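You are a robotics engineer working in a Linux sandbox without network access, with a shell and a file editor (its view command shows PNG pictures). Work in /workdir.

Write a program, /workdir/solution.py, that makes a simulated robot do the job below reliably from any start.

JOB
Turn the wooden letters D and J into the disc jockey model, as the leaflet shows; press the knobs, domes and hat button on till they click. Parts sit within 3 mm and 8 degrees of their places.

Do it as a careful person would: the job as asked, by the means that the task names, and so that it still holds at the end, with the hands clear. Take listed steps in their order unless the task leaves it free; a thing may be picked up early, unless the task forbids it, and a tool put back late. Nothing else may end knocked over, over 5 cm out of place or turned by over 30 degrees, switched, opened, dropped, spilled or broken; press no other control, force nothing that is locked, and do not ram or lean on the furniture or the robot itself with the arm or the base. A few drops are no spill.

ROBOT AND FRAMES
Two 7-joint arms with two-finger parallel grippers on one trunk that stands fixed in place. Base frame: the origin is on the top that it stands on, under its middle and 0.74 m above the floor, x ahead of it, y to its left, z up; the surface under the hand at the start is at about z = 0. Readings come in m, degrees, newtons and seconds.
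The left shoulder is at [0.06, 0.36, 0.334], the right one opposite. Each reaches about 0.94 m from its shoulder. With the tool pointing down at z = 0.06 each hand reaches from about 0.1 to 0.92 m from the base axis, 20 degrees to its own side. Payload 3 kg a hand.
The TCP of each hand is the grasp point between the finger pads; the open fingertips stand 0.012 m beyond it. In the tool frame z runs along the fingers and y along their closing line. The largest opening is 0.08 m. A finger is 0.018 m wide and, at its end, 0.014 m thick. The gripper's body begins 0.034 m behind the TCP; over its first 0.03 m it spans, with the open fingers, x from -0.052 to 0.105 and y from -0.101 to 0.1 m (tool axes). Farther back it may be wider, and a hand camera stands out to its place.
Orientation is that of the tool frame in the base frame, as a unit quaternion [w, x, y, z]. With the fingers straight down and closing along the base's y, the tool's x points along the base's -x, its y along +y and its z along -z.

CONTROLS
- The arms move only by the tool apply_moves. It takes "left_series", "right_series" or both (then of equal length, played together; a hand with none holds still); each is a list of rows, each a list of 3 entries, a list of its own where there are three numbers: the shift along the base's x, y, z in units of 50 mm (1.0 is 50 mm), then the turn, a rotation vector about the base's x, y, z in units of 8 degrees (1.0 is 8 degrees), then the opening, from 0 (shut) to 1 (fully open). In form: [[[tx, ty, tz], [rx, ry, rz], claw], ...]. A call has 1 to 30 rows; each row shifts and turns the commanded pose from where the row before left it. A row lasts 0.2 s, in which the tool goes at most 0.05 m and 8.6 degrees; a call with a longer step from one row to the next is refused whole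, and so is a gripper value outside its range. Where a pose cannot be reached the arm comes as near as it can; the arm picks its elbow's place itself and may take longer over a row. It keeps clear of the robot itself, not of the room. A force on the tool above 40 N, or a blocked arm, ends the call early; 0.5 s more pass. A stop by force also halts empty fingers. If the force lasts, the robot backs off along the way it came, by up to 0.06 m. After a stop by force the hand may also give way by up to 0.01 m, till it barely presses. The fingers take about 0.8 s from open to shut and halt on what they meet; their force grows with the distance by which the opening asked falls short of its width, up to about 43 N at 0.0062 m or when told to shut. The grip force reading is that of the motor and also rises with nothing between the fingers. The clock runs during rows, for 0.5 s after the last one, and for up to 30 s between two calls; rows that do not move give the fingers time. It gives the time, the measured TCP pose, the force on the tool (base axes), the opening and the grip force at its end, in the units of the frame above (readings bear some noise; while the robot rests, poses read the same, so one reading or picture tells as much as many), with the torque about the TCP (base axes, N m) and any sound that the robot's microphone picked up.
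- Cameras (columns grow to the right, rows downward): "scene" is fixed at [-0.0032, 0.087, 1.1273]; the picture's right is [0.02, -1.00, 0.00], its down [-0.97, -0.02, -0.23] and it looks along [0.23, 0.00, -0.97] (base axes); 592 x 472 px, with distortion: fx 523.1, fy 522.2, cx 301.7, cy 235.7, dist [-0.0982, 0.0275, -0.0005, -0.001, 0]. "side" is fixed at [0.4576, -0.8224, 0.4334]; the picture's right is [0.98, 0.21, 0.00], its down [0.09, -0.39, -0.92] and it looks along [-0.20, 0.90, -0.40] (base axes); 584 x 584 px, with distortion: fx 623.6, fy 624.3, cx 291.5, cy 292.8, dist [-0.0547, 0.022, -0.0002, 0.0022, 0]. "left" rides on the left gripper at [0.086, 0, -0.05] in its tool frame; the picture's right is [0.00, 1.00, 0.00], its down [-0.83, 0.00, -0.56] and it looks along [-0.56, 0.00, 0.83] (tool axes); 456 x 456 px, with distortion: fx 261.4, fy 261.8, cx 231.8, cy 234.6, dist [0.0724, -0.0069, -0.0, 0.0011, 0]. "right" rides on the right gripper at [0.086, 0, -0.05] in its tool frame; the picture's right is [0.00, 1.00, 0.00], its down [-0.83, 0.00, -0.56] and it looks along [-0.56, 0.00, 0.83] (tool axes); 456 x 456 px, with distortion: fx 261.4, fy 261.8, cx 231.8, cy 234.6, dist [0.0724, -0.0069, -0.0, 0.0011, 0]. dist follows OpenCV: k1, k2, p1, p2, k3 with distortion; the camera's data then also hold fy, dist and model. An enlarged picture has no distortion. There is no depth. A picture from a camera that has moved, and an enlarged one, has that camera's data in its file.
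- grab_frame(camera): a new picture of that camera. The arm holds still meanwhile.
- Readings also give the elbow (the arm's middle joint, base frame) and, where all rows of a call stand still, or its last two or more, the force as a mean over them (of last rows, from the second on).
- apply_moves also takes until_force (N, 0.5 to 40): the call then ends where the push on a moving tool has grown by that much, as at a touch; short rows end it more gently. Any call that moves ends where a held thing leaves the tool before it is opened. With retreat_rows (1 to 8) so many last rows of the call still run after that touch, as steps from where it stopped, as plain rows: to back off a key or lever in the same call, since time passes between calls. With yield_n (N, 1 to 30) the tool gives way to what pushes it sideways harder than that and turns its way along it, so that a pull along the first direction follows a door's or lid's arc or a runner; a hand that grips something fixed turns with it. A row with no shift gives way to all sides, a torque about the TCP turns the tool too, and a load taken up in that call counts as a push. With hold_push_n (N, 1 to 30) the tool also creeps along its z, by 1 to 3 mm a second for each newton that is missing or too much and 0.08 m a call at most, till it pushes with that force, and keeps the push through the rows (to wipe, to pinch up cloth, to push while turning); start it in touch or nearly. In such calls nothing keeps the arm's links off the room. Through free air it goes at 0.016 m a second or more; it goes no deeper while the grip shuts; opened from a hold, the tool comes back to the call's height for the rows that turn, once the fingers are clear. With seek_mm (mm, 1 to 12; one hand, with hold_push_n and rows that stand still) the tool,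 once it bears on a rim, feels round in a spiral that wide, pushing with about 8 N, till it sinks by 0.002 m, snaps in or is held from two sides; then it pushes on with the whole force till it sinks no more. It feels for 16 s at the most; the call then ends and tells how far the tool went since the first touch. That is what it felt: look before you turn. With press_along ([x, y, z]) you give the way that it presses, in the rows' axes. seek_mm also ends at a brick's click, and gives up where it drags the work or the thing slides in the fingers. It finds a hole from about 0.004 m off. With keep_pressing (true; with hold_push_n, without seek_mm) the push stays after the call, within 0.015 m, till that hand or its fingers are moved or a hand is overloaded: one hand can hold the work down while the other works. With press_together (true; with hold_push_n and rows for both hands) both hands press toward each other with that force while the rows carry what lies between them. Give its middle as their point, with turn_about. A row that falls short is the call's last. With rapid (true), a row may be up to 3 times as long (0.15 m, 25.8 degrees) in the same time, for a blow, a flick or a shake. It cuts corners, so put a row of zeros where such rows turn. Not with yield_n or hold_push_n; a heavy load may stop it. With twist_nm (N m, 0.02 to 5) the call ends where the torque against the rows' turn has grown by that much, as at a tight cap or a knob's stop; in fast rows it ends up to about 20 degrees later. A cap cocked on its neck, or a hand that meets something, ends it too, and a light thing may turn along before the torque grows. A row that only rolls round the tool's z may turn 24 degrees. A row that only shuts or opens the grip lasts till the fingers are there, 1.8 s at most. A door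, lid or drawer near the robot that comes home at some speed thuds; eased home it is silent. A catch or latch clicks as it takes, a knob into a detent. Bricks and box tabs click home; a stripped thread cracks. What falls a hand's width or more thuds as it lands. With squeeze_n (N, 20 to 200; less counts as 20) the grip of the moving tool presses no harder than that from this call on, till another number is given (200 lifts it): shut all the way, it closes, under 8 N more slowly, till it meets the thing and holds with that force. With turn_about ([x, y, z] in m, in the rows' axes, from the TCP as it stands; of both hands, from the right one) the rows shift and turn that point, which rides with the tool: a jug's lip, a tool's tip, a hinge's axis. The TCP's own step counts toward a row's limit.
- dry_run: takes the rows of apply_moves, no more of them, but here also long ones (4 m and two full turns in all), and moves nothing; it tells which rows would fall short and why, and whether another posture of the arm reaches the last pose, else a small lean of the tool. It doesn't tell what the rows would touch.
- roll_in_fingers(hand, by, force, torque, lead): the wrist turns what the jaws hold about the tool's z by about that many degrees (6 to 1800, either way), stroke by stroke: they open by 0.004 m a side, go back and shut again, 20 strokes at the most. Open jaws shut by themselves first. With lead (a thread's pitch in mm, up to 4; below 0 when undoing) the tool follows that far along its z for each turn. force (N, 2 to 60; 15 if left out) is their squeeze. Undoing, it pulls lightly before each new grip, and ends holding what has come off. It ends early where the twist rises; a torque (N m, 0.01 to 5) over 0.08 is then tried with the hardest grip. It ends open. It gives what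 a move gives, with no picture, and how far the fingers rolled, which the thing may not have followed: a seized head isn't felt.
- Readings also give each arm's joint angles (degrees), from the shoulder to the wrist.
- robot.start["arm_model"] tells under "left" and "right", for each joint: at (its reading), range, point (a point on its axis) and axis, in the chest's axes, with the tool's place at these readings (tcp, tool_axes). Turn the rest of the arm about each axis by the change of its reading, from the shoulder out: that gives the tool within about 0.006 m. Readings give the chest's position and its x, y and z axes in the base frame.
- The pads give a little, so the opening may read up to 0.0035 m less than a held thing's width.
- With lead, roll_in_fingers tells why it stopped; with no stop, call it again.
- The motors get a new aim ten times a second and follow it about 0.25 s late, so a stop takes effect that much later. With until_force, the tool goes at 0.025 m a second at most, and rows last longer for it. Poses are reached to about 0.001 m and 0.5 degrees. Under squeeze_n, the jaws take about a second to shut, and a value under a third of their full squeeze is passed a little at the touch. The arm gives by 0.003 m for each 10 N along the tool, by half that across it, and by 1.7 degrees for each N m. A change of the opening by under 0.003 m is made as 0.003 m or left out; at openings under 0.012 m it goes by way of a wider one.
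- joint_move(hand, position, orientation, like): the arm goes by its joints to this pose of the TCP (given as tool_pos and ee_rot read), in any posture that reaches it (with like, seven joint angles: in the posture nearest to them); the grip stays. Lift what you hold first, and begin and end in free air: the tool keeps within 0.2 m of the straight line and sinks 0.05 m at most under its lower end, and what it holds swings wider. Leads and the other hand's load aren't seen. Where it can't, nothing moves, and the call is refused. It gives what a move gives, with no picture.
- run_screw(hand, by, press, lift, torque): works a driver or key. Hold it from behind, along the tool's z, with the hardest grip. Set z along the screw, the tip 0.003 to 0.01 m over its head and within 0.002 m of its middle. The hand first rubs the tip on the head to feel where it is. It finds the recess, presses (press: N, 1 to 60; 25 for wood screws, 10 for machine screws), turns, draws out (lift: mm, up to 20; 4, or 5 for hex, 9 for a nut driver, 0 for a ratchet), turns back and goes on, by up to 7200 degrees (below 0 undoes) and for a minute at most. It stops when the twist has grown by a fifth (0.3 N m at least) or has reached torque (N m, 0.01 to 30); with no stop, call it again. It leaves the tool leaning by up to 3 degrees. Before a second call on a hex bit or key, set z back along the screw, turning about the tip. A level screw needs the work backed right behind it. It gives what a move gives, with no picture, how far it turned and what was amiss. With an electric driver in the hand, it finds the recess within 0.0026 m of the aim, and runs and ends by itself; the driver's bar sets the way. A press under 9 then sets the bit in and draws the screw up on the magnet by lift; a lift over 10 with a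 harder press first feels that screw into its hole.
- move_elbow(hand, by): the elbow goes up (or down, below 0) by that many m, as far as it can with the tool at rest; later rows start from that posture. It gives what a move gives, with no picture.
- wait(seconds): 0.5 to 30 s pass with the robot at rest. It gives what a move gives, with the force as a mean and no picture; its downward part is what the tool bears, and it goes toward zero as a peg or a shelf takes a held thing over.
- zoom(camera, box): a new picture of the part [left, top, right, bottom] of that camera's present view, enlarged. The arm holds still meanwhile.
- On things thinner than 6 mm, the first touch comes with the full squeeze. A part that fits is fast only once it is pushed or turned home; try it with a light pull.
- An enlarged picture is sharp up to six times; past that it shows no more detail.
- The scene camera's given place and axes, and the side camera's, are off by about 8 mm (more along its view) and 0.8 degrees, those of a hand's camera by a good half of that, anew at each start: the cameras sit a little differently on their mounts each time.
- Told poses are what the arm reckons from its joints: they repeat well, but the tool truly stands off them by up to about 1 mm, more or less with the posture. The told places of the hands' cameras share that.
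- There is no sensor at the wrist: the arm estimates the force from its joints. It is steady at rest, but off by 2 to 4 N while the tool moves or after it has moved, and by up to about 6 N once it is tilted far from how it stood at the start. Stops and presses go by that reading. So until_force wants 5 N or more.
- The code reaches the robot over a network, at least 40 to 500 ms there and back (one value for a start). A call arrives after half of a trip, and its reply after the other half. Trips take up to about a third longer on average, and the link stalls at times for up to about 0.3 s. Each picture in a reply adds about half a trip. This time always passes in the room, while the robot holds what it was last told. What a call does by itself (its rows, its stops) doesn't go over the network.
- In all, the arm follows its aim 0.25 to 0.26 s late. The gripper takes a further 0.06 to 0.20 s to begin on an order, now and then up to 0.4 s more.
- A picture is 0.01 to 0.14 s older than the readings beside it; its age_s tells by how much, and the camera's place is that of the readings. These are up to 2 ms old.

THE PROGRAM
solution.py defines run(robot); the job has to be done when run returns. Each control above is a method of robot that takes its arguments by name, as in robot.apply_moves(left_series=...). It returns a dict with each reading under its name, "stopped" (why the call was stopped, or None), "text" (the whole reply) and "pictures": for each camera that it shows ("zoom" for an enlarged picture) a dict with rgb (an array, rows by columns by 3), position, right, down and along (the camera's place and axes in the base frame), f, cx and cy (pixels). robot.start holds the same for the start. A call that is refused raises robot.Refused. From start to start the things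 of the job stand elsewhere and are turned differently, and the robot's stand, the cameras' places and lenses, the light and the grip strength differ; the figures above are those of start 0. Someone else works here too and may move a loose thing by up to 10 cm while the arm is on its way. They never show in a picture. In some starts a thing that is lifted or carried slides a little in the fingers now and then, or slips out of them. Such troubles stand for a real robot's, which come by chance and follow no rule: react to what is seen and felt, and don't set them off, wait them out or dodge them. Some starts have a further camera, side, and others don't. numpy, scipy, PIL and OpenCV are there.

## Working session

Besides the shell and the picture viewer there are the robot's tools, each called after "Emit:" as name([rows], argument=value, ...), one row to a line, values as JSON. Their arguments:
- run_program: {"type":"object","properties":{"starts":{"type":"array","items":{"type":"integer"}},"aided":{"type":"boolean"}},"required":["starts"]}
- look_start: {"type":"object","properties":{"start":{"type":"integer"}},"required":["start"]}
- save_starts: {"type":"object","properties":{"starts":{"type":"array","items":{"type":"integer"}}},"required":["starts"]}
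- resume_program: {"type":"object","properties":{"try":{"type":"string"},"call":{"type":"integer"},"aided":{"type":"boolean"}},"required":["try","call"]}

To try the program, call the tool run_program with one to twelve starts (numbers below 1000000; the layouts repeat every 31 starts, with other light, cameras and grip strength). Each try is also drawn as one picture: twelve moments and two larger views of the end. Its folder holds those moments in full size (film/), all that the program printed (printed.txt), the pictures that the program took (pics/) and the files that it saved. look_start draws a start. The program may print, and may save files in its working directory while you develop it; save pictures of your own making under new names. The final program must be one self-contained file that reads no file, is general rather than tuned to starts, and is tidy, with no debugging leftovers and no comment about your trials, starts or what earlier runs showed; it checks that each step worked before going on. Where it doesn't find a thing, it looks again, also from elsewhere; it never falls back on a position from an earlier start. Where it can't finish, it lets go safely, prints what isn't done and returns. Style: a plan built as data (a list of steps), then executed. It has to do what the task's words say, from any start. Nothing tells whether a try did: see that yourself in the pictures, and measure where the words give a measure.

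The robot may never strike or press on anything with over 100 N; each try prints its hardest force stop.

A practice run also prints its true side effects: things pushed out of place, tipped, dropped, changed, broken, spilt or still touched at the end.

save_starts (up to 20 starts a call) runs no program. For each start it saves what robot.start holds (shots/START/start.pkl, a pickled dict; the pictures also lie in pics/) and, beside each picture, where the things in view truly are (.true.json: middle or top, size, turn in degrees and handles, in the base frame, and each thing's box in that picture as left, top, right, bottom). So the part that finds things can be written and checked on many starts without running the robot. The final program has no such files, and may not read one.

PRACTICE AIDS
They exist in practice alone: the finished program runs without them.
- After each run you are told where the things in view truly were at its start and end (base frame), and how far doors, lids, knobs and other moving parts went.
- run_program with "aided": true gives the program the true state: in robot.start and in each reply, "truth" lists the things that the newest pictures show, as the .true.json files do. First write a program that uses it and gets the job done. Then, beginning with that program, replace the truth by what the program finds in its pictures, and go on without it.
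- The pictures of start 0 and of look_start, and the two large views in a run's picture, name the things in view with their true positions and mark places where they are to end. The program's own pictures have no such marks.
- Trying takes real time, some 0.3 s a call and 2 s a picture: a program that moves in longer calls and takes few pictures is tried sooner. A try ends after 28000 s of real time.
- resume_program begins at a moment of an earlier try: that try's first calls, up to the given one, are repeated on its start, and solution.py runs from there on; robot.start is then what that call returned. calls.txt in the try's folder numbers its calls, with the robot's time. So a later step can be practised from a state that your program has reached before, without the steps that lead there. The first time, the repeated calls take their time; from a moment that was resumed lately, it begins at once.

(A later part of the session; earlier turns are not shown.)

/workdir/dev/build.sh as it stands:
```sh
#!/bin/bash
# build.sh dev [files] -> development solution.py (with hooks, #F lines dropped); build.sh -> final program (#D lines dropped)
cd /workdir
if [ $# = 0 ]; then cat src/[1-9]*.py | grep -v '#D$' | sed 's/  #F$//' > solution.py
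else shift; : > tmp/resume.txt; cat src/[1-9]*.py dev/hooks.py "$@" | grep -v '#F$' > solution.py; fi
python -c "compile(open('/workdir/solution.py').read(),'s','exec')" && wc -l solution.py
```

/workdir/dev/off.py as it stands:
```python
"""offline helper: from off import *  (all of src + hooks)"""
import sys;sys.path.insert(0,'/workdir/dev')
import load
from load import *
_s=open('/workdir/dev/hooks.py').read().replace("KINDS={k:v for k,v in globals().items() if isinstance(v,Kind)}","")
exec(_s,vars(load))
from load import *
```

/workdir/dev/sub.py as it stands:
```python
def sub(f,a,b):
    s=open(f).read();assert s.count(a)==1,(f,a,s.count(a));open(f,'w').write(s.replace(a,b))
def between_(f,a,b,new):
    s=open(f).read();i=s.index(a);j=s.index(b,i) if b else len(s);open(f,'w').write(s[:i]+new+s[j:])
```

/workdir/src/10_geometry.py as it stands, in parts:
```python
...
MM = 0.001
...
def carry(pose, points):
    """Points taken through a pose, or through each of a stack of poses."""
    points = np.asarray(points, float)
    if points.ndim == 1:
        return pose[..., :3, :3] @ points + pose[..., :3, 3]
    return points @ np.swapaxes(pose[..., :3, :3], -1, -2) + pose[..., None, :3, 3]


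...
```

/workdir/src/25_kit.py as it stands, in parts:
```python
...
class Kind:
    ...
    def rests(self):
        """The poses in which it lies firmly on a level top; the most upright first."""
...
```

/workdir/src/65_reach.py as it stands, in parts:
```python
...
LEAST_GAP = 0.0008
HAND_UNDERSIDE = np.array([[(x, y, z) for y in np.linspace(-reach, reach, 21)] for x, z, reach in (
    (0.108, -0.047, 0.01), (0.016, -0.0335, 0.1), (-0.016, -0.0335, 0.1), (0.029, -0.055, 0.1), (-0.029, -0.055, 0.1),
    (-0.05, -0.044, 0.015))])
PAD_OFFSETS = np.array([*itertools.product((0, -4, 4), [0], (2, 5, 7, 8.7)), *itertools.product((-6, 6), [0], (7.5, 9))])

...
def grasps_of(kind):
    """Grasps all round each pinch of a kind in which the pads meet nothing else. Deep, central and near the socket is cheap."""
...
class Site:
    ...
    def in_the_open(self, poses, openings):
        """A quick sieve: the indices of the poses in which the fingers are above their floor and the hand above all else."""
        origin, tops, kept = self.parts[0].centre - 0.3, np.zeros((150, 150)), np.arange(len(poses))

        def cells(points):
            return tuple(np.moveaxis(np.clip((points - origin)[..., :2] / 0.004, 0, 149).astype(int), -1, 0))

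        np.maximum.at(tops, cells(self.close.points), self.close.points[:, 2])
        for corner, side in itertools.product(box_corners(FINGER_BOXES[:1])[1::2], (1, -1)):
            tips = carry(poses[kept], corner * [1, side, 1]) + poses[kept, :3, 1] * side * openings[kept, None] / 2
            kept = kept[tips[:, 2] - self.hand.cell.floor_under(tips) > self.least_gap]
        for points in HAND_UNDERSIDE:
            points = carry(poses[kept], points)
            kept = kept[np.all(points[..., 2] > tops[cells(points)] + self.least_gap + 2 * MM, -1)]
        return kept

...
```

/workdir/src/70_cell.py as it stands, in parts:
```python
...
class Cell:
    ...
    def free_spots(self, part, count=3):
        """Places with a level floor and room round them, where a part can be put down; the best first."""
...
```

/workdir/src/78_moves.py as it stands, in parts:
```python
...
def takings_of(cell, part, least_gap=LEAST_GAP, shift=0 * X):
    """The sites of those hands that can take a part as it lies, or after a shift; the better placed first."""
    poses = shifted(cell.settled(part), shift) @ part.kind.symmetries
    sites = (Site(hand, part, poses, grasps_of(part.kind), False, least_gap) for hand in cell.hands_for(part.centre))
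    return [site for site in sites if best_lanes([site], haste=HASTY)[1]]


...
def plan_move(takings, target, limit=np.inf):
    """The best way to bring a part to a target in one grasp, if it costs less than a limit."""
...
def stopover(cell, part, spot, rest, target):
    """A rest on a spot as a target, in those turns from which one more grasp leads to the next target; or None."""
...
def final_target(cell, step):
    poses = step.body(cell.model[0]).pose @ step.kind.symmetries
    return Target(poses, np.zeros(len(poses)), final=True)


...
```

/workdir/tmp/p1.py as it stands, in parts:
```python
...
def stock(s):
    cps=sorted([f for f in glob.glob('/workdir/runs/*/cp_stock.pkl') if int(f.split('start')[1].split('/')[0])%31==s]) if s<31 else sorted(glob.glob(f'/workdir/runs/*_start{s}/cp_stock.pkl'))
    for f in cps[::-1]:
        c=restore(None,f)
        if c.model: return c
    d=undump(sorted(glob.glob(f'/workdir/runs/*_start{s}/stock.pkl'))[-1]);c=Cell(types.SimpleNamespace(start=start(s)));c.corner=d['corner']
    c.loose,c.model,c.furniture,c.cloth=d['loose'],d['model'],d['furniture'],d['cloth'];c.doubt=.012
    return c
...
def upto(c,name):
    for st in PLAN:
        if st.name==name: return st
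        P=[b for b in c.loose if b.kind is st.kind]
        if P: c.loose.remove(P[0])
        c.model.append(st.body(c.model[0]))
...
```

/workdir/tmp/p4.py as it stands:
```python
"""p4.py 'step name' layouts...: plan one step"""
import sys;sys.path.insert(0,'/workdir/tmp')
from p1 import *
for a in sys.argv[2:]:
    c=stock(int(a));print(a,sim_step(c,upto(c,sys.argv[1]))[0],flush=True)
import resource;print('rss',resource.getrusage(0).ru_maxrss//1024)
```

```bash
cd /workdir && cat > /tmp/ed.py <<'EOF'
from sub import *
f='src/65_reach.py'
sub(f,'''        for points in HAND_UNDERSIDE:
            points = carry(poses[kept], points)
            kept = kept[np.all(points[..., 2] > tops[cells(points)] + self.least_gap + 2 * MM, -1)]
''','''        for corners in HAND_UNDERSIDE:
            points = carry(poses[kept], corners)
            kept = kept[np.all(points[..., 2] > tops[cells(points)] + self.least_gap + 2 * MM, -1)]
''')
between_(f,'HAND_UNDERSIDE = ','PAD_OFFSETS','''HAND_UNDERSIDE = np.array([[(x, y, z) for x, y, z in (
    (0.108, 0.01 * s, -0.047), (0.016, 0.1 * s, -0.0335), (-0.016, 0.1 * s, -0.0335), (0.029, 0.1 * s, -0.055),
    (-0.029, 0.1 * s, -0.055), (-0.05, 0.015 * s, -0.044))] for s in np.linspace(-1, 1, 21)])
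''')
EOF
PYTHONPATH=dev python /tmp/ed.py; cat > /tmp/m.py <<'EOF'
import sys;sys.path.insert(0,'/workdir/tmp')
from p1 import *
import resource,tracemalloc
def r(n): print(n,resource.getrusage(0).ru_maxrss//1024)
r('imp');c=stock(17);r('stock');st=upto(c,'raised arm');grasps_of(st.kind);r('grasps');p=[b for b in c.loose if b.kind is st.kind][0]
T=takings_of(c,p);r('tak');g=final_target(c,st);plan_move(T,g);r('mv');s=stopover(c,p,next(c.free_spots(p)),p.kind.rests[0],g);r('stop');plan_move(T,s);r('mv2')
EOF
OMP_NUM_THREADS=1 python /tmp/m.py;OMP_NUM_THREADS=1 python tmp/p4.py 'raised arm' 17
```

```text
imp 82
stock 85
grasps 92
tak 105
mv 107
stop 157
mv2 157
17  | (367,96,8.3)y-30^90 l 10.1 w13 4/4 | (357,-33,14.3)y19^90 r 6.8 w10 45/29 | (359,-40,26.2)y180^16 r 1.4 w18 1/15 53s
rss 278
```

```bash
cd /workdir && dev/build.sh dev
```

```text
3018 solution.py
```

Emit:
run_program(starts=[31,32,37,38,39,42,47,57])

```text
start 31: the program ran to its end; ended at 3383 s after 1698 calls; force stops 3, the hardest at 40 N; side effects: none; picture: runs/030_start31/film.png
truly, at the start (base frame, m): model stage middle [0.222, 0.082, 0.015], turned -26.0 degrees; toy speaker middle [0.39, 0.457, 0.041], turned 105.0 degrees; desk leg middle [0.283, 0.243, 0.037], turned 120.0 degrees; toy speaker middle [0.442, 0.349, 0.039], turned -103.0 degrees; desk leg middle [0.321, 0.306, 0.037], turned 165.0 degrees; toy record middle [0.163, 0.524, 0.005], turned -62.0 degrees; desk top middle [0.255, 0.402, 0.015], turned -90.0 degrees; mixer block middle [0.524, 0.419, 0.011], turned 15.0 degrees; trouser block middle [0.413, -0.029, 0.028], turned 65.0 degrees; shirt block middle [0.208, -0.218, 0.03], turned 88.0 degrees; reaching arm middle [0.206, -0.285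, 0.012], turned -90.0 degrees; raised arm middle [0.485, -0.145, 0.008], turned -124.0 degrees; j-shaped head middle [0.233, -0.34, 0.031], turned 13.0 degrees; d-shaped hat middle [0.338, -0.216, 0.031], turned 145.0 degrees; toy headphones middle [0.427, -0.324, 0.013], turned -97.0 degrees; mixer knob middle [0.218, 0.301, 0.014], turned -38.0 degrees
truly, at the end (base frame, m): model stage middle [0.236, 0.083, 0.015], turned -13.0 degrees; toy speaker middle [0.336, 0.091, 0.053], turned -13.0 degrees; desk leg middle [0.268, 0.033, 0.049], turned 152.0 degrees; toy record middle [0.267, 0.033, 0.073], turned -37.0 degrees; toy speaker middle [0.149, 0.134, 0.053], turned -13.0 degrees; desk leg middle [0.184, 0.052, 0.049], turned -179.0 degrees; toy record middle [0.184, 0.053, 0.073], turned -124.0 degrees; desk top middle [0.225, 0.043, 0.067], turned 166.0 degrees; mixer block middle [0.225, 0.042, 0.079], turned 166.0 degrees; trouser block middle [0.241, 0.107, 0.046], turned 167.0 degrees; shirt block middle [0.241, 0.107, 0.088], turned -12.0 degrees; reaching arm middle [0.203, 0.092, 0.093], turned -12.0 degrees; raised arm middle [0.28, 0.099, 0.11], turned -12.0 degrees; j-shaped head middle [0.241, 0.107, 0.134], turned -12.0 degrees; d-shaped hat middle [0.241, 0.107, 0.182], turned 167.0 degrees; toy headphones middle [0.241, 0.107, 0.164], turned 167.0 degrees
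reaching arm: the left arm finds no way there
reaching arm: the left arm finds no way there
hat button: the left hand met something
hat button: the right hand met something
hat button: the part is not where it was
hat button: the left hand met something
hat button: the right arm finds no way there
hat button: the part does not go home
Not done: hat button

start 32: the program ran to its end; ended at 1487 s after 893 calls; force stops 0; side effects: none; picture: runs/030_start32/film.png
truly, at the start (base frame, m): model stage middle [0.34, -0.17, 0.015], turned -90.0 degrees; toy speaker middle [0.488, 0.112, 0.039], turned 118.0 degrees; desk leg middle [0.257, 0.285, 0.031], turned 14.0 degrees; toy record middle [0.333, 0.276, 0.005], turned 0.0 degrees; toy speaker middle [0.316, -0.002, 0.041], turned 119.0 degrees; desk leg middle [0.393, 0.169, 0.037], turned 163.0 degrees; toy record middle [0.427, 0.268, 0.005], turned -69.0 degrees; desk top middle [0.305, 0.152, 0.015], turned -90.0 degrees; mixer block middle [0.076, 0.191, 0.011], turned 32.0 degrees; trouser block middle [0.472, -0.272, 0.028], turned -58.0 degrees; shirt block middle [0.246, -0.41, 0.03], turned 175.0 degrees; reaching arm middle [0.257, -0.524, 0.012], turned -92.0 degrees; raised arm middle [0.219, -0.045, 0.008], turned -174.0 degrees; j-shaped head middle [0.186, -0.245, 0.031], turned -67.0 degrees; d-shaped hat middle [0.392, -0.45, 0.031], turned 138.0 degrees; toy headphones middle [0.367, -0.615, 0.028], turned 4.0 degrees
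truly, at the end (base frame, m): model stage middle [0.34, -0.17, 0.015], turned -90.0 degrees; toy speaker middle [0.37, -0.266, 0.053], turned -90.0 degrees; desk leg middle [0.298, -0.214, 0.049], turned 49.0 degrees; toy record middle [0.298, -0.214, 0.073], turned -30.0 degrees; toy speaker middle [0.37, -0.074, 0.053], turned -89.0 degrees; desk leg middle [0.298, -0.128, 0.049], turned 125.0 degrees; toy record middle [0.298, -0.128, 0.073], turned -166.0 degrees; desk top middle [0.298, -0.171, 0.067], turned -90.0 degrees; mixer block middle [0.298, -0.171, 0.079], turned -90.0 degrees; trouser block middle [0.364, -0.17, 0.046], turned 90.0 degrees; shirt block middle [0.364, -0.17, 0.088], turned -90.0 degrees; reaching arm middle [0.342, -0.136, 0.093], turned -90.0 degrees; raised arm middle [0.364, -0.21, 0.11], turned -90.0 degrees; j-shaped head middle [0.365, -0.17, 0.134], turned -89.0 degrees; d-shaped hat middle [0.365, -0.17, 0.182], turned -89.0 degrees; toy headphones middle [0.365, -0.17, 0.164], turned -89.0 degrees
mixer: the part is not where it was
right speaker: a part has slipped out of the right hand
right speaker: the left arm finds no way there
right speaker: a part has slipped out of the left hand
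The disc jockey model is complete.

start 37: the program ran to its end; ended at 1502 s after 828 calls; force stops 0; side effects: none; picture: runs/030_start37/film.png
truly, at the start (base frame, m): model stage middle [0.364, 0.032, 0.015], turned 73.0 degrees; toy speaker middle [0.499, 0.299, 0.038], turned -78.0 degrees; desk leg middle [0.173, 0.209, 0.031], turned -106.0 degrees; toy record middle [0.299, 0.517, 0.005], turned -21.0 degrees; toy speaker middle [0.451, 0.214, 0.041], turned -72.0 degrees; desk leg middle [0.36, 0.375, 0.037], turned 17.0 degrees; toy record middle [0.551, 0.413, 0.005], turned -20.0 degrees; desk top middle [0.305, 0.352, 0.015], turned -90.0 degrees; mixer block middle [0.23, 0.318, 0.017], turned 173.0 degrees; trouser block middle [0.209, -0.047, 0.028], turned -111.0 degrees; shirt block middle [0.24, -0.255, 0.03], turned -90.0 degrees; reaching arm middle [0.255, -0.335, 0.012], turned -90.0 degrees; raised arm middle [0.529, -0.255, 0.008], turned -158.0 degrees; j-shaped head middle [0.469, -0.173, 0.037], turned -23.0 degrees; d-shaped hat middle [0.365, -0.217, 0.031], turned 8.0 degrees; toy headphones middle [0.4, -0.402, 0.02], turned 19.0 degrees
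truly, at the end (base frame, m): model stage middle [0.364, 0.032, 0.015], turned 73.0 degrees; toy speaker middle [0.308, -0.051, 0.053], turned 73.0 degrees; desk leg middle [0.417, 0.061, 0.049], turned -153.0 degrees; toy record middle [0.416, 0.06, 0.073], turned -96.0 degrees; toy speaker middle [0.363, 0.132, 0.053], turned 73.0 degrees; desk leg middle [0.391, -0.022, 0.049], turned -37.0 degrees; toy record middle [0.391, -0.022, 0.073], turned -139.0 degrees; desk top middle [0.404, 0.019, 0.067], turned 73.0 degrees; mixer block middle [0.404, 0.019, 0.079], turned -108.0 degrees; trouser block middle [0.341, 0.039, 0.046], turned -107.0 degrees; shirt block middle [0.341, 0.039, 0.088], turned -107.0 degrees; reaching arm middle [0.353, 0.0, 0.093], turned 73.0 degrees; raised arm middle [0.353, 0.077, 0.11], turned 73.0 degrees; j-shaped head middle [0.341, 0.039, 0.134], turned 73.0 degrees; d-shaped hat middle [0.341, 0.039, 0.182], turned 73.0 degrees; toy headphones middle [0.341, 0.039, 0.164], turned -107.0 degrees
front knob: the part is not where it was
headphones: the part is not where it was
headphones: the left arm finds no way there
The disc jockey model is complete.

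start 38: the program ran to its end; ended at 1443 s after 820 calls; force stops 1, the hardest at 40 N; side effects: none; picture: runs/030_start38/film.png
truly, at the start (base frame, m): model stage middle [0.329, -0.079, 0.015], turned -93.0 degrees; toy speaker middle [0.486, 0.43, 0.035], turned -12.0 degrees; desk leg middle [0.542, 0.183, 0.031], turned 56.0 degrees; toy record middle [0.398, 0.402, 0.005], turned -153.0 degrees; toy speaker middle [0.474, 0.045, 0.035], turned -178.0 degrees; desk leg middle [0.372, 0.24, 0.037], turned -90.0 degrees; toy record middle [0.194, 0.021, 0.005], turned -109.0 degrees; desk top middle [0.305, 0.252, 0.015], turned -90.0 degrees; mixer block middle [0.244, 0.106, 0.017], turned -142.0 degrees; trouser block middle [0.469, -0.505, 0.012], turned 167.0 degrees; shirt block middle [0.24, -0.355, 0.03], turned -90.0 degrees; reaching arm middle [0.256, -0.435, 0.012], turned -90.0 degrees; raised arm middle [0.571, -0.312, 0.008], turned 164.0 degrees; j-shaped head middle [0.563, -0.431, 0.031], turned -159.0 degrees; d-shaped hat middle [0.337, -0.355, 0.031], turned 171.0 degrees; toy headphones middle [0.353, -0.304, 0.017], turned -53.0 degrees
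truly, at the end (base frame, m): model stage middle [0.329, -0.079, 0.015], turned -92.0 degrees; toy speaker middle [0.486, 0.43, 0.035], turned -12.0 degrees; desk leg middle [0.286, -0.12, 0.049], turned -44.0 degrees; toy record middle [0.289, -0.034, 0.073], turned 109.0 degrees; toy speaker middle [0.474, 0.045, 0.035], turned -178.0 degrees; desk leg middle [0.289, -0.034, 0.049], turned -60.0 degrees; toy record middle [0.286, -0.12, 0.073], turned -124.0 degrees; desk top middle [0.287, -0.077, 0.067], turned -92.0 degrees; mixer block middle [0.287, -0.077, 0.079], turned 88.0 degrees; trouser block middle [0.353, -0.08, 0.046], turned 87.0 degrees; shirt block middle [0.24, -0.355, 0.03], turned -90.0 degrees; reaching arm middle [0.256, -0.435, 0.012], turned -90.0 degrees; raised arm middle [0.571, -0.312, 0.008], turned 164.0 degrees; j-shaped head middle [0.563, -0.431, 0.031], turned -159.0 degrees; d-shaped hat middle [0.337, -0.355, 0.031], turned 171.0 degrees; toy headphones middle [0.353, -0.304, 0.017], turned -53.0 degrees
dimensions are not allowed
left speaker: negative dimensions are not allowed
right speaker: negative dimensions are not allowed
right speaker: negative dimensions are not allowed
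right speaker: negative dimensions are not allowed
right speaker: negative dimensions are not allowed
right speaker: negative dimensions are not allowed
right speaker: negative dimensions are not allowed
right speaker: negative dimensions are not allowed
right speaker: negative dimensions are not allowed
right speaker: negative dimensions are not allowed
right speaker: the left arm was stopped on its way: stopped (left hand): the force on the tool passed its limit at 40 N (the readings are from after the stop); the commanded pose is now the measured one
inspection: negative dimensions are not allowed
inspection: negative dimensions are not allowed
inspection: negative dimensions are not allowed
shirt: negative dimensions are not allowed
shirt: negative dimensions are not allowed
shirt: negative dimensions are not allowed
shirt: negative dimensions are not allowed
shirt: negative dimensions are not allowed
shirt: negative dimensions are not allowed
shirt: negative dimensions are not allowed
shirt: negative dimensions are not allowed
left speaker: negative dimensions are not allowed
left speaker: negative dimensions are not allowed
left speaker: negative dimensions are not allowed
left speaker: negative dimensions are not allowed
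left speaker: negative dimensions are not allowed
left speaker: negative dimensions are not allowed
left speaker: negative dimensions are not allowed
left speaker: negative dimensions are not allowed
right speaker: negative dimensions are not allowed
right speaker: negative dimensions are not allowed
right speaker: negative dimensions are not allowed
right speaker: negative dimensions are not allowed
right speaker: negative dimensions are not allowed
right speaker: negative dimensions are not allowed
right speaker: negative dimensions are not allowed
right speaker: negative dimensions are not allowed
inspection: negative dimensions are not allowed
inspection: negative dimensions are not allowed
inspection: negative dimensions are not allowed
finishing: negative dimensions are not allowed
finishing: negative dimensions are not allowed
finishing: negative dimensions are not allowed
finishing: negative dimensions are not allowed
Not done: shirt, reaching arm, raised arm, J head, D hat, headphones, hat button, left speaker, right speaker, left dome, right dome

start 39: the program ran to its end; ended at 2214 s after 1486 calls; force stops 0; side effects: dj legs on the floor; picture: runs/030_start39/film.png
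truly, at the start (base frame, m): model stage middle [0.319, 0.244, 0.015], turned -88.0 degrees; toy speaker middle [0.265, 0.707, 0.035], turned 70.0 degrees; desk leg middle [0.401, 0.687, 0.031], turned 129.0 degrees; toy record middle [0.197, 0.341, 0.005], turned -1.0 degrees; toy speaker middle [0.569, 0.529, 0.035], turned -124.0 degrees; desk leg middle [0.372, 0.54, 0.037], turned -90.0 degrees; toy record middle [0.411, 0.62, 0.011], turned -105.0 degrees; desk top middle [0.305, 0.552, 0.015], turned -90.0 degrees; mixer block middle [0.191, 0.633, 0.014], turned 80.0 degrees; trouser block middle [0.535, -0.096, 0.012], turned -85.0 degrees; shirt block middle [0.259, -0.076, 0.03], turned -89.0 degrees; reaching arm middle [0.14, -0.125, 0.006], turned 15.0 degrees; raised arm middle [0.088, 0.115, 0.008], turned -82.0 degrees; j-shaped head middle [0.189, 0.153, 0.031], turned -163.0 degrees; d-shaped hat middle [0.298, -0.029, 0.031], turned -97.0 degrees; toy headphones middle [0.381, -0.213, 0.029], turned 157.0 degrees
truly, at the end (base frame, m): model stage middle [0.319, 0.244, 0.015], turned -88.0 degrees; toy speaker middle [0.346, 0.341, 0.053], turned -87.0 degrees; desk leg middle [0.279, 0.199, 0.049], turned 36.0 degrees; toy record middle [0.197, 0.341, 0.005], turned -1.0 degrees; toy speaker middle [0.353, 0.149, 0.053], turned -88.0 degrees; desk leg middle [0.276, 0.285, 0.049], turned -138.0 degrees; toy record middle [0.276, 0.285, 0.073], turned 126.0 degrees; desk top middle [0.277, 0.242, 0.067], turned -88.0 degrees; mixer block middle [0.278, 0.242, 0.079], turned -87.0 degrees; trouser block middle [0.51, -0.458, -0.728], turned -179.0 degrees; shirt block middle [0.259, -0.076, 0.03], turned -89.0 degrees; reaching arm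 middle [0.14, -0.125, 0.006], turned 15.0 degrees; raised arm middle [0.088, 0.115, 0.008], turned -82.0 degrees; j-shaped head middle [0.189, 0.153, 0.031], turned -163.0 degrees; d-shaped hat middle [0.298, -0.029, 0.031], turned -97.0 degrees; toy headphones middle [0.381, -0.213, 0.029], turned 157.0 degrees
right desk leg: the model is not where it was
desk top: the left arm finds no way there
desk top: the left arm finds no way there
desk top: the left arm finds no way there
desk top: the left arm finds no way there
desk top: the left arm finds no way there
desk top: the left arm finds no way there
right record: there is no way to take the part
right record: there is no way to take the part
right record: there is no way to take the part
right record: there is no way to take the part
Not done: right record, trousers, shirt, reaching arm, raised arm, J head, D hat, headphones, hat button

start 42: the program ran to its end; ended at 1390 s after 842 calls; force stops 1, the hardest at 40 N; side effects: none; picture: runs/030_start42/film.png
truly, at the start (base frame, m): model stage middle [0.324, -0.064, 0.015], turned -92.0 degrees; toy speaker middle [0.461, 0.161, 0.041], turned 0.0 degrees; desk leg middle [0.39, 0.407, 0.031], turned -62.0 degrees; toy record middle [0.352, 0.133, 0.011], turned -103.0 degrees; toy speaker middle [0.142, 0.09, 0.035], turned 111.0 degrees; desk leg middle [0.369, 0.242, 0.037], turned -89.0 degrees; toy record middle [0.235, 0.397, 0.005], turned -105.0 degrees; desk top middle [0.302, 0.253, 0.015], turned -89.0 degrees; mixer block middle [0.181, -0.144, 0.011], turned 151.0 degrees; trouser block middle [0.376, -0.237, 0.034], turned 132.0 degrees; shirt block middle [0.252, -0.368, 0.03], turned -84.0 degrees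; reaching arm middle [0.276, -0.446, 0.012], turned -84.0 degrees; raised arm middle [0.409, -0.185, 0.008], turned 19.0 degrees; j-shaped head middle [0.602, -0.342, 0.031], turned 96.0 degrees; d-shaped hat middle [0.303, -0.307, 0.031], turned 153.0 degrees; toy headphones middle [0.37, -0.51, 0.027], turned 1.0 degrees
truly, at the end (base frame, m): model stage middle [0.324, -0.064, 0.015], turned -92.0 degrees; toy speaker middle [0.358, 0.03, 0.053], turned -92.0 degrees; desk leg middle [0.284, -0.02, 0.049], turned -58.0 degrees; toy record middle [0.284, -0.02, 0.073], turned -176.0 degrees; toy speaker middle [0.351, -0.161, 0.053], turned -92.0 degrees; desk leg middle [0.28, -0.106, 0.049], turned -61.0 degrees; toy record middle [0.28, -0.106, 0.073], turned -145.0 degrees; desk top middle [0.282, -0.063, 0.067], turned -93.0 degrees; mixer block middle [0.282, -0.063, 0.079], turned 87.0 degrees; trouser block middle [0.348, -0.065, 0.046], turned 88.0 degrees; shirt block middle [0.348, -0.065, 0.088], turned -93.0 degrees; reaching arm middle [0.328, -0.03, 0.093], turned -93.0 degrees; raised arm middle [0.346, -0.105, 0.11], turned -93.0 degrees; j-shaped head middle [0.348, -0.066, 0.134], turned -93.0 degrees; d-shaped hat middle [0.349, -0.066, 0.182], turned 87.0 degrees; toy headphones middle [0.348, -0.066, 0.164], turned -93.0 degrees
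shirt: the left arm finds no way there
solution.py:2791: RuntimeWarning: invalid value encountered in arccos
  say('drag', desc(part), hand.side, 'cost %.2f' % move.cost, (slide / MM).round(), 'lean %.0f' % (np.arccos(-start.pose[2, 2]) / DEG), (start.grasp[:3, 3] / MM).round())  #D
right speaker: the part is not where it was
The disc jockey model is complete.

start 47: the program ran to its end; ended at 3094 s after 1514 calls; force stops 2, the hardest at 54 N; side effects: none; picture: runs/030_start47/film.png
truly, at the start (base frame, m): model stage middle [0.274, 0.086, 0.015], turned 79.0 degrees; toy speaker middle [0.53, 0.524, 0.035], turned 15.0 degrees; desk leg middle [0.439, 0.257, 0.037], turned -74.0 degrees; toy record middle [0.189, 0.551, 0.005], turned 82.0 degrees; toy speaker middle [0.456, 0.326, 0.041], turned -153.0 degrees; desk leg middle [0.372, 0.39, 0.037], turned -90.0 degrees; toy record middle [0.233, 0.312, 0.011], turned -174.0 degrees; desk top middle [0.305, 0.402, 0.015], turned -90.0 degrees; mixer block middle [0.421, 0.162, 0.011], turned 106.0 degrees; trouser block middle [0.325, -0.125, 0.034], turned -180.0 degrees; shirt block middle [0.233, -0.235, 0.03], turned 157.0 degrees; reaching arm middle [0.271, -0.308, 0.012], turned -127.0 degrees; raised arm middle [0.38, -0.351, 0.008], turned 162.0 degrees; j-shaped head middle [0.476, -0.024, 0.031], turned -91.0 degrees; d-shaped hat middle [0.359, -0.241, 0.031], turned 54.0 degrees; toy headphones middle [0.481, -0.198, 0.016], turned -154.0 degrees
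truly, at the end (base frame, m): model stage middle [0.274, 0.086, 0.015], turned 80.0 degrees; toy speaker middle [0.262, 0.186, 0.053], turned 80.0 degrees; desk leg middle [0.323, 0.121, 0.049], turned -162.0 degrees; toy record middle [0.323, 0.121, 0.073], turned -30.0 degrees; toy speaker middle [0.227, -0.003, 0.053], turned 79.0 degrees; desk leg middle [0.308, 0.036, 0.049], turned -134.0 degrees; toy record middle [0.307, 0.036, 0.073], turned 103.0 degrees; desk top middle [0.315, 0.078, 0.067], turned 80.0 degrees; mixer block middle [0.315, 0.078, 0.079], turned 80.0 degrees; trouser block middle [0.251, 0.09, 0.046], turned 79.0 degrees; shirt block middle [0.251, 0.09, 0.088], turned 79.0 degrees; reaching arm middle [0.266, 0.052, 0.093], turned 79.0 degrees; raised arm middle [0.258, 0.129, 0.11], turned 79.0 degrees; j-shaped head middle [0.251, 0.09, 0.134], turned 79.0 degrees; d-shaped hat middle [0.251, 0.09, 0.182], turned 79.0 degrees; toy headphones middle [0.251, 0.09, 0.164], turned -101.0 degrees
left desk leg: a part has slipped out of the left hand
desk top: a part has slipped out of the right hand
J head: a part has slipped out of the right hand
left record: the right arm was stopped on its way: stopped (right hand): the held thing left the tool; the commanded pose is now the measured one
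right speaker: a part has slipped out of the left hand
right speaker: the left arm finds no way there
The disc jockey model is complete.

start 57: the program ran to its end; ended at 2019 s after 1017 calls; force stops 0; side effects: none; picture: runs/030_start57/film.png
truly, at the start (base frame, m): model stage middle [0.22, 0.011, 0.015], turned -161.0 degrees; toy speaker middle [0.347, 0.408, 0.041], turned 113.0 degrees; desk leg middle [0.351, 0.509, 0.031], turned -56.0 degrees; toy record middle [0.164, 0.489, 0.005], turned -106.0 degrees; toy speaker middle [0.479, 0.314, 0.035], turned 47.0 degrees; desk leg middle [0.337, 0.336, 0.037], turned 101.0 degrees; toy record middle [0.282, 0.18, 0.009], turned 81.0 degrees; desk top middle [0.255, 0.352, 0.015], turned -90.0 degrees; mixer block middle [0.227, 0.484, 0.011], turned 19.0 degrees; trouser block middle [0.38, -0.259, 0.034], turned 112.0 degrees; shirt block middle [0.19, -0.255, 0.03], turned -90.0 degrees; reaching arm middle [0.205, -0.335, 0.012], turned -90.0 degrees; raised arm middle [0.472, -0.205, 0.008], turned -89.0 degrees; j-shaped head middle [0.358, -0.345, 0.037], turned 180.0 degrees; d-shaped hat middle [0.238, -0.23, 0.031], turned -67.0 degrees; toy headphones middle [0.523, -0.236, 0.011], turned 74.0 degrees
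truly, at the end (base frame, m): model stage middle [0.22, 0.011, 0.015], turned -161.0 degrees; toy speaker middle [0.321, 0.014, 0.053], turned -161.0 degrees; desk leg middle [0.247, 0.065, 0.049], turned -133.0 degrees; toy record middle [0.166, 0.037, 0.073], turned 173.0 degrees; toy speaker middle [0.138, -0.048, 0.053], turned -161.0 degrees; desk leg middle [0.166, 0.037, 0.049], turned 138.0 degrees; toy record middle [0.247, 0.065, 0.073], turned 54.0 degrees; desk top middle [0.207, 0.051, 0.067], turned 18.0 degrees; mixer block middle [0.207, 0.051, 0.079], turned 19.0 degrees; trouser block middle [0.227, -0.012, 0.046], turned 19.0 degrees; shirt block middle [0.227, -0.012, 0.088], turned -161.0 degrees; reaching arm middle [0.252, 0.02, 0.093], turned -161.0 degrees; raised arm middle [0.19, -0.025, 0.11], turned -161.0 degrees; j-shaped head middle [0.227, -0.012, 0.134], turned -161.0 degrees; d-shaped hat middle [0.227, -0.013, 0.182], turned -161.0 degrees; toy headphones middle [0.227, -0.013, 0.164], turned 19.0 degrees
J head: the left arm finds no way there
solution.py:2574: RuntimeWarning: invalid value encountered in multiply
  points = [place + (0.2 - trace_body(part, place + 0.2 * UP, -UP[None])[0][0]) * UP
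The disc jockey model is complete.
```

```bash
cd /workdir
cat > dev/lg.sh <<'EOF'
#!/bin/bash
# lg.sh RUN_DIR pattern before after : filtered log
grep -v "watch\|   load\|examine\|   verify" /workdir/runs/$1/log.txt | grep -m${5:-1} -B$3 -A$4 -- "$2" | cut -c1-${W:-210}
EOF
chmod +x dev/lg.sh; grep -h "END\|drag" runs/030_*/log.txt | cut -c1-170; echo; dev/lg.sh 030_start38 negative 12 22
```

```text
[ 375| 594| 138|216] drag RECORD(34,499,3.6)y94 left cost 10.79 [-77.  21.   0.] lean 46 [10.  3. 33.]
[ 427| 631| 140|226]    dragged [-74.69  20.35 -15.36] mm [ 0.1 -0.2  0.7] deg [ 7.8 -3.2  8.2] []
[ 730|1161| 180|421] drag REACHIN(206,-285,11.5)y-89 right cost 4.76 [-21.  77.   0.] lean 45 [-1.  3. 35.]
[ 761|1213| 181|433]    dragged [-20.55  75.86  -8.77] mm [-0.2 -0.1  0.1] deg [-1.2 -8.1  4.9] []
[ 847|1353| 204|492] drag REACHIN(188,-225,12.6)y-96 right cost 4.39 [ 5. 19.  0.] lean 45 [-10. -17.  33.]
[ 867|1387| 204|500]    dragged [ 5.09 19.22 -6.58] mm [ 0.3  0.  -0.2] deg [-2.  -4.   0.7] []
[ 880|1410| 211|507] drag REACHIN(189,-222,12.7)y-99 right cost 4.38 [ 5. 19.  0.] lean 45 [-10. -17.  33.]
[ 901|1448| 212|515]    dragged [ 5.58 18.68 -6.46] mm [0.1 0.  0.2] deg [-3.4 -3.9  1.3] []
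[1167|1887| 272|651] drag RAISED_(486,-144,8.1)y-124^91 right cost 2.74 [  31. -116.    0.] lean 15 [14. 24. 29.]
[1191|1915| 272|660]    dragged [ 21.75 -84.12 -17.22] mm [ 0.3  0.1 -0.1] deg [ 0.7  0.  -0.8] ['stops so far: 1, the hardest at 40 N']
[1204|1937| 277|667] drag RAISED_(498,-168,8.6)y-126^88 right cost 1.94 [ 21. -77.   0.] lean 0 [20. 23. 29.]
[1226|1962| 277|675]    dragged [ 21.2  -73.67 -17.95] mm [0.2 0.  0.2] deg [-0.7  6.9  6.5] ['stops so far: 1, the hardest at 40 N']
[1245|1987| 282|683] drag RAISED_(522,-178,8.4)y-151^88 right cost 1.57 [  0. -80.   0.] lean 0 [-2. 28.  8.]
[1265|2009| 283|692]    dragged [  1.11 -22.94  -7.93] mm [-0.1  0.3 -0. ] deg [-1.  -0.8  1.8] ['stops so far: 2, the hardest at 40 N']
[1658|2800| 446|876] drag BUTTON(280,-13,9.0)y164^81 left cost 1.08 [ 87. -50.   0.] lean 15 [-11.  26.  13.]
[1677|2861| 446|885]    dragged [ 86.18 -50.38 -18.57] mm [0.1 0.2 0.1] deg [-1.7  1.6  6.6] ['stops so far: 2, the hardest at 40 N']
[1753|2966| 458|922] drag BUTTON(279,-16,7.7)y-10^88 left cost 1.99 [ 87. -50.   0.] lean 15 [-22. -19.  12.]
[1777|3025| 458|931]    dragged [ 85.2  -51.05 -16.31] mm [-0.1  0.1  0.2] deg [-2.3  4.4  8. ] ['stops so far: 2, the hardest at 40 N']
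[1837|3106| 469|959] drag BUTTON(279,-16,7.6)y168^89 left cost 3.52 [ 87. -50.   0.] lean 30 [24. 17.  9.]
[1857|3153| 469|967]    dragged [ 85.14 -50.36 -17.01] mm [-0.1 -0.   0.1] deg [-2.9  3.7  8.1] ['stops so far: 2, the hardest at 40 N']
[1997|3338| 499|1024] drag BUTTON(279,-16,7.6)y-16^88 left cost 3.15 [ 87. -50.   0.] lean 30 [ 20. -21.   9.]
[2018|3385| 499|1032]    dragged [ 85.15 -50.87 -17.5 ] mm [-0.   0.3  0. ] deg [-4.6  8.1 11.1] ['stops so far: 2, the hardest at 40 N']
[2076|3460| 509|1060] drag BUTTON(279,-17,7.6)y165^89 left cost 3.65 [ 87. -50.   0.] lean 30 [-19.  22.   9.]
[2096|3513| 509|1068]    dragged [ 85.46 -50.41 -16.94] mm [-0.1  0.1  0.1] deg [-2.8  4.1  8.5] ['stops so far: 2, the hardest at 40 N']
[2154|3592| 519|1098] drag BUTTON(279,-16,7.3)y-16^88 left cost 3.28 [ 87. -50.   0.] lean 30 [ 17. -24.   9.]
[2176|3641| 519|1106]    dragged [ 85.28 -51.01 -17.36] mm [ 0.1  0.4 -0.1] deg [-3.6  5.   7.6] ['stops so far: 2, the hardest at 40 N']
[2320|3829| 549|1170] drag BUTTON(279,-16,7.5)y165^87 left cost 2.29 [ 69. -40.   0.] lean 30 [-1. 29. 10.]
[2338|3871| 549|1178]    dragged [ 66.6  -39.86 -15.64] mm [ 0.1  0.3 -0. ] deg [-6.7  6.2  9.7] ['stops so far: 2, the hardest at 40 N']
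[2384|3932| 558|1197] drag BUTTON(279,-16,7.5)y165^89 left cost 2.74 [ 97. -26.   0.] lean 30 [-18.  23.   9.]
[2408|4004| 558|1205]    dragged [ 95.55 -25.16 -18.48] mm [ 0.1  0.1 -0. ] deg [0.6 1.9 1.3] ['stops so far: 2, the hardest at 40 N']
[2781|4597| 620|1407] drag BUTTON(279,-16,7.4)y167^89 left cost 3.55 [ 87. -50.   0.] lean 30 [22. 20.  9.]
[2899|4744| 646|1457] drag BUTTON(280,-16,7.6)y164^88 left cost 2.41 [ 87. -50.   0.] lean 30 [-20.  22.  10.]
[2919|4779| 647|1466]    dragged [ 86.05 -50.08 -20.68] mm [0.1 0.2 0.2] deg [-1.3  6.6  3.3] ['stops so far: 3, the hardest at 40 N']
[2981|4859| 654|1496] drag BUTTON(291,-20,7.7)y-21^90 left cost 1.25 [ 69. -40.   0.] lean 15 [ 19. -21.  11.]
[2998|4910| 654|1504]    dragged [ 68.88 -39.9  -22.31] mm [-0.2  0.   0. ] deg [0.8 3.6 1.7] ['stops so far: 3, the hardest at 40 N']
[3067|4996| 663|1536] drag BUTTON(291,-20,7.7)y163^88 left cost 2.38 [ 69. -40.   0.] lean 30 [25. 16.  9.]
[3085|5041| 663|1544]    dragged [ 68.63 -39.08 -17.42] mm [-0.2  0.   0.2] deg [-0.3  2.8  0.5] ['stops so far: 3, the hardest at 40 N']
[3383|5615| 696|1682] END ['hat button'] rss 348
[ 749|1216| 182|481] drag RAISED_(220,-44,7.5)y-174^90 right cost 2.22 [-39.  10.   0.] lean 0 [-2. 28.  7.]
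[ 770|1240| 182|490]    dragged [-37.53  11.63  -7.86] mm [ 0.1 -0.4 -0.3] deg [ 4.  -1.4  8.4] []
[1487|2885| 419|891] END [] rss 237
[ 765|1158| 133|452] drag RAISED_(529,-255,7.9)y-157^90 right cost 0.61 [ 30. -52.   0.] lean 0 [-3. 28.  7.]
[ 794|1190| 133|463]    dragged [ 29.65 -51.96 -11.96] mm [ 0.1 -0.1 -0. ] deg [-0.9 -1.9  2.7] []
[1502|2824| 430|822] END [] rss 228
[1443|1984| 231|813] END ['shirt', 'reaching arm', 'raised arm', 'J head', 'D hat', 'headphones', 'hat button', 'left speaker', 'right speaker', 'left dome', 'right dome'
[2214|3396| 506|1462] END ['right record', 'trousers', 'shirt', 'reaching arm', 'raised arm', 'J head', 'D hat', 'headphones', 'hat button'] rss 247
[ 646|1008| 133|419] drag RAISED_(409,-186,8.7)y19^89 right cost 1.28 [19.  5.  0.] lean nan [ -3. -28.   7.]
[ 664|1030| 133|428]    dragged [ 3.44 -0.2  -7.79] mm [-0.1  0.   0.3] deg [-0.3 -0.7 -0.5] ['stops so far: 1, the hardest at 40 N']
[1390|2498| 361|836] END [] rss 232
[ 908|1442| 242|495] drag RAISED_(381,-351,8.3)y161^90 right cost 1.47 [120.   0.   0.] lean 0 [ -3. -28.   7.]
[ 931|1552| 242|503]    dragged [ 86.14   0.54 -25.68] mm [ 0.1 -0.1 -0.2] deg [-0.4  0.6  1.9] ['stops so far: 2, the hardest at 54 N']
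[1723|3249| 492|903] drag BUTTON(93,-40,6.4)y60 left cost 3.85 [ 87. -50.   0.] lean 30 [ 1.  2. 35.]
[1744|3273| 492|913]    dragged [ 82.27 -48.64 -20.77] mm [ 0.3  0.2 -0.3] deg [-10.6   7.7  12.2] ['stops so far: 2, the hardest at 54 N']
[3094|6477|1967|1499] END [] rss 246
[ 267| 441| 118|153] drag DESK(254,352,14.2)y90 left cost 5.15 [ 10. -17.   0.] lean 45 [-59.  -2.  32.]
[ 310| 471| 118|161]    dragged [  9.56 -17.05  -7.91] mm [0.2 0.2 0.1] deg [-2.3 -1.2  6.5] []
[ 783|1312| 273|428] drag REACHIN(205,-336,13.2)y-90 right cost 6.12 [ 10. -39.   0.] lean 45 [-0.  3. 35.]
[ 826|1358| 274|439]    dragged [ 10.02 -37.74  -8.51] mm [-0.1 -0.2 -0.2] deg [-0.3  4.2  5.2] []
[ 855|1482| 335|450] drag REACHIN(212,-363,11.9)y-87 right cost 5.96 [  0. -40.   0.] lean 45 [ 0.  3. 35.]
[ 900|1590| 335|458]    dragged [  0.35 -38.82  -8.69] mm [ 0.4 -0.2  0.1] deg [0.6 7.3 7.1] []
[ 925|1757| 436|469] drag REACHIN(210,-392,12.4)y-81 right cost 6.45 [20.  0.  0.] lean 45 [ -8. -16.  33.]
[ 967|1826| 437|477]    dragged [19.66  0.23 -7.61] mm [-0.1  0.2 -0.2] deg [-1.6  2.1  4.6] []
[1116|2119| 474|551] drag RAISED_(472,-205,7.6)y-89^91 right cost 3.44 [-20. -35.   0.] lean 19 [14. 27. 40.]
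[1146|2149| 475|561]    dragged [-19.9  -33.94 -14.35] mm [-0.3  0.1  0.1] deg [0.3 3.6 1.3] []
[1185|2209| 489|576] drag RAISED_(469,-205,8.3)y-90^90 right cost 1.96 [-20. -35.   0.] lean 0 [19. 23. 29.]
[1210|2236| 489|584]    dragged [-18.25 -32.98  -7.62] mm [ 0.5  0.2 -0.2] deg [-0.6  3.   4.6] []
[1564|2855| 594|755] drag HEADPHO(523,-236,10.4)y74^95 right cost 1.74 [ 21. -77.   0.] lean 0 [-22. -25.  -6.]
[1592|2887| 594|767]    dragged [ 21.51 -76.66 -14.17] mm [0.4 0.1 0. ] deg [-0.6  5.   3.1] []
[2019|3734| 708|1006] END [] rss 337

[ 613| 947| 126|408] == shirt 0
[ 613| 957| 136|408] take SHIRT(240,-355,29.9)y-90 left cost 2.13 w 72 lean 15/15
[ 625| 967| 136|409]    refused joint_move it found no way there; nothing moved
[ 625| 968| 136|409]    refused joint_move it found no way there; nothing moved
[ 644| 991| 140|416]    refused joint_move it found no way there; nothing moved
[ 644| 991| 140|416]    refused joint_move it found no way there; nothing moved
[ 644| 991| 140|416] TROUBLE shirt NoWay('the left arm finds no way there') 
[ 644| 991| 140|416] == shirt 1
[ 644|1008| 154|416] take SHIRT(240,-355,29.9)y-90 left cost 4.07 w 72 lean 15/15
[ 668|1034| 159|419] TROUBLE shirt Setback('the left arm was stopped on its way: stopped (right hand): the arm was blocked; the commanded pose is now the measured one') 
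[ 668|1034| 159|419] == shirt 2
[ 668|1034| 159|419] review [-0.27   0.067  0.   ]
[ 678|1044| 159|426] TROUBLE shirt ValueError('negative dimensions are not allowed') Traceback (most recent call last):
  File "solution.py", line 2903, in attempt
    clear_up(cell)
    ~~~~~~~~^^^^^^
  File "solution.py", line 2854, in clear_up
    cell.review(cell.doubts.pop())
    ~~~~~~~~~~~^^^^^^^^^^^^^^^^^^^
  File "solution.py", line 2343, in review
    self.identify(views, place, 0.2)
    ~~~~~~~~~~~~~^^^^^^^^^^^^^^^^^^^
  File "solution.py", line 2227, in identify
    blobs = find_blobs([Sight(view, self.bodies, self.corner) for view in views], low, high, 0.004)
  File "solution.py", line 1290, in find_blobs
    paints = np.full(np.ceil((high - origin) / step).astype(int), WOOD, np.uint8)
    a = empty(shape, dtype, order, device=device)
ValueError: negative dimensions are not allowed

[ 678|1044| 159|426] == shirt 3
[ 678|1044| 159|426] review [-0.437  0.188  0.   ]
[ 685|1053| 160|432] TROUBLE shirt ValueError('negative dimensions are not allowed') Traceback (most recent call last):
  File "solution.py", line 2903, in attempt
    clear_up(cell)
```

```bash
cd /workdir && grep -v "examine" runs/030_start39/log.txt | grep -A22 -m1 "== trousers" | cut -c1-200
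```

```text
[ 846|1305| 244|399] == trousers 0
[ 846|1354| 289|399] take TROUSER(535,-96,11.9)y95^90 right cost 4.89 w 38 lean 15/15
[ 889|1398| 289|407]    watch [-0.08  0.25  0.2 ] mm [-0. -0. -0.] deg share 0.97 last 0.97 of 324 sd [0.31 0.32 0.37]
[ 893|1403| 289|409]    watch [-0.11  0.18  0.04] mm [ 0. -0. -0.] deg share 0.98 last 0.99 of 321 sd [0.22 0.22 0.24]
[ 896|1406| 290|411]    watch [-0.21  0.2   0.14] mm [-0.   0.1 -0. ] deg share 0.98 last 0.98 of 304 sd [0.18 0.18 0.19]
[ 898|1409| 290|412]    miss [ 0.32 -0.68  1.04] mm [ 0.2 -0.2  0. ] deg width 38.1 force 26 [-0.7 -2.5 -0.3]
[ 902|1418| 290|415]    load [ 0.35 -0.15 -0.09] mm [ 0.1  0.1 -0.1] deg firm 0.98 slid 0.98 got 0.98 of 304
[ 905|1424| 290|418]    load [ 0.37 -0.14 -0.08] mm [ 0.1  0.1 -0.1] deg firm 0.99 slid 0.99 got 0.99 of 304
[ 912|1437| 290|420]    push 5 False [ 0.1   0.17 -2.82] mm [-0.  -0.  -0.1] deg [-1.7  0.2  1.3] []
[ 919|1444| 290|424] == trousers 1
[ 919|1444| 290|424] review [ 0.5   -0.504  0.   ]
[ 929|1457| 291|430] review table ['TROUSERS']
[ 980|1527| 293|476]    model [ 0.4  -0.07 -0.69] mm [-0.   0.   0.2] deg share 0.85 of 6567
[ 980|1527| 293|476]    verify front knob [-0.12  0.26  0.55] mm [ 0.4 -0.1  0.4] deg views 4 share 0.93 of 347 colour 0.77 rival 0.00
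[ 980|1528| 293|476]    verify rear knob [-0.34  0.46  0.54] mm [0.4 0.5 0.5] deg views 4 share 0.91 of 316 colour 0.80 rival 0.00
[ 980|1528| 294|476]    verify left record [-0.35  0.5  -0.59] mm [-1.2 -1.4 -0.3] deg views 3 share 0.91 of 566 colour 0.87 rival 0.00
[ 980|1534| 299|476] review table ['TROUSERS']
[1033|1600| 301|519]    model [-0.67 -0.06 -0.02] mm [-0.   0.1 -0.1] deg share 0.87 of 7214
[1033|1600| 301|519]    verify front knob [0.35 0.14 0.39] mm [ 0.6  0.1 -0.3] deg views 4 share 0.94 of 343 colour 0.77 rival 0.00
[1033|1601| 302|519]    verify rear knob [0.34 0.41 0.47] mm [0.8 0.  0.4] deg views 4 share 0.94 of 345 colour 0.78 rival 0.00
[1033|1601| 302|519]    verify left record [ 0.07  0.19 -0.64] mm [-0.3 -1.4 -0.3] deg views 4 share 0.87 of 714 colour 0.81 rival 0.00
[1033|1607| 308|519] == trousers 2
[1033|1607| 308|519] review table ['TROUSERS']
```

```bash
cd /workdir && ls runs/030_start38; sed -n 409,420p runs/030_start38/calls.txt | cut -c1-260; grep -c refused runs/030_*/log.txt; grep -h refused runs/030_*/log.txt | cut -d']' -f2 | sort | uniq -c; grep -h "   dry" runs/030_*/log.txt | grep -v "every row is in" | cut -d']' -f2- | cut -c1-330 | head -12
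```

```text
calls.txt
cp_s0.pkl
cp_s1.pkl
cp_s2.pkl
cp_s3.pkl
cp_s4.pkl
cp_s5.pkl
cp_s6.pkl
cp_s7.pkl
cp_s8.pkl
cp_stock.pkl
film
film.png
log.txt
ov
pics
printed.txt
solution.py
start.pkl
409 624.6 s apply_moves
410 631.1 s joint_move
411 633.2 s joint_move
412 635.5 s joint_move
413 637.0 s joint_move
414 638.6 s joint_move
415 641.5 s joint_move
416 644.4 s joint_move
417 660.0 s apply_moves
418 666.1 s joint_move
419 668.0 s joint_move
420 670.3 s joint_move
runs/030_start31/log.txt:16
runs/030_start32/log.txt:2
runs/030_start37/log.txt:6
runs/030_start38/log.txt:7
runs/030_start39/log.txt:24
runs/030_start42/log.txt:6
runs/030_start47/log.txt:15
runs/030_start57/log.txt:11
     87     refused joint_move it found no way there; nothing moved
```

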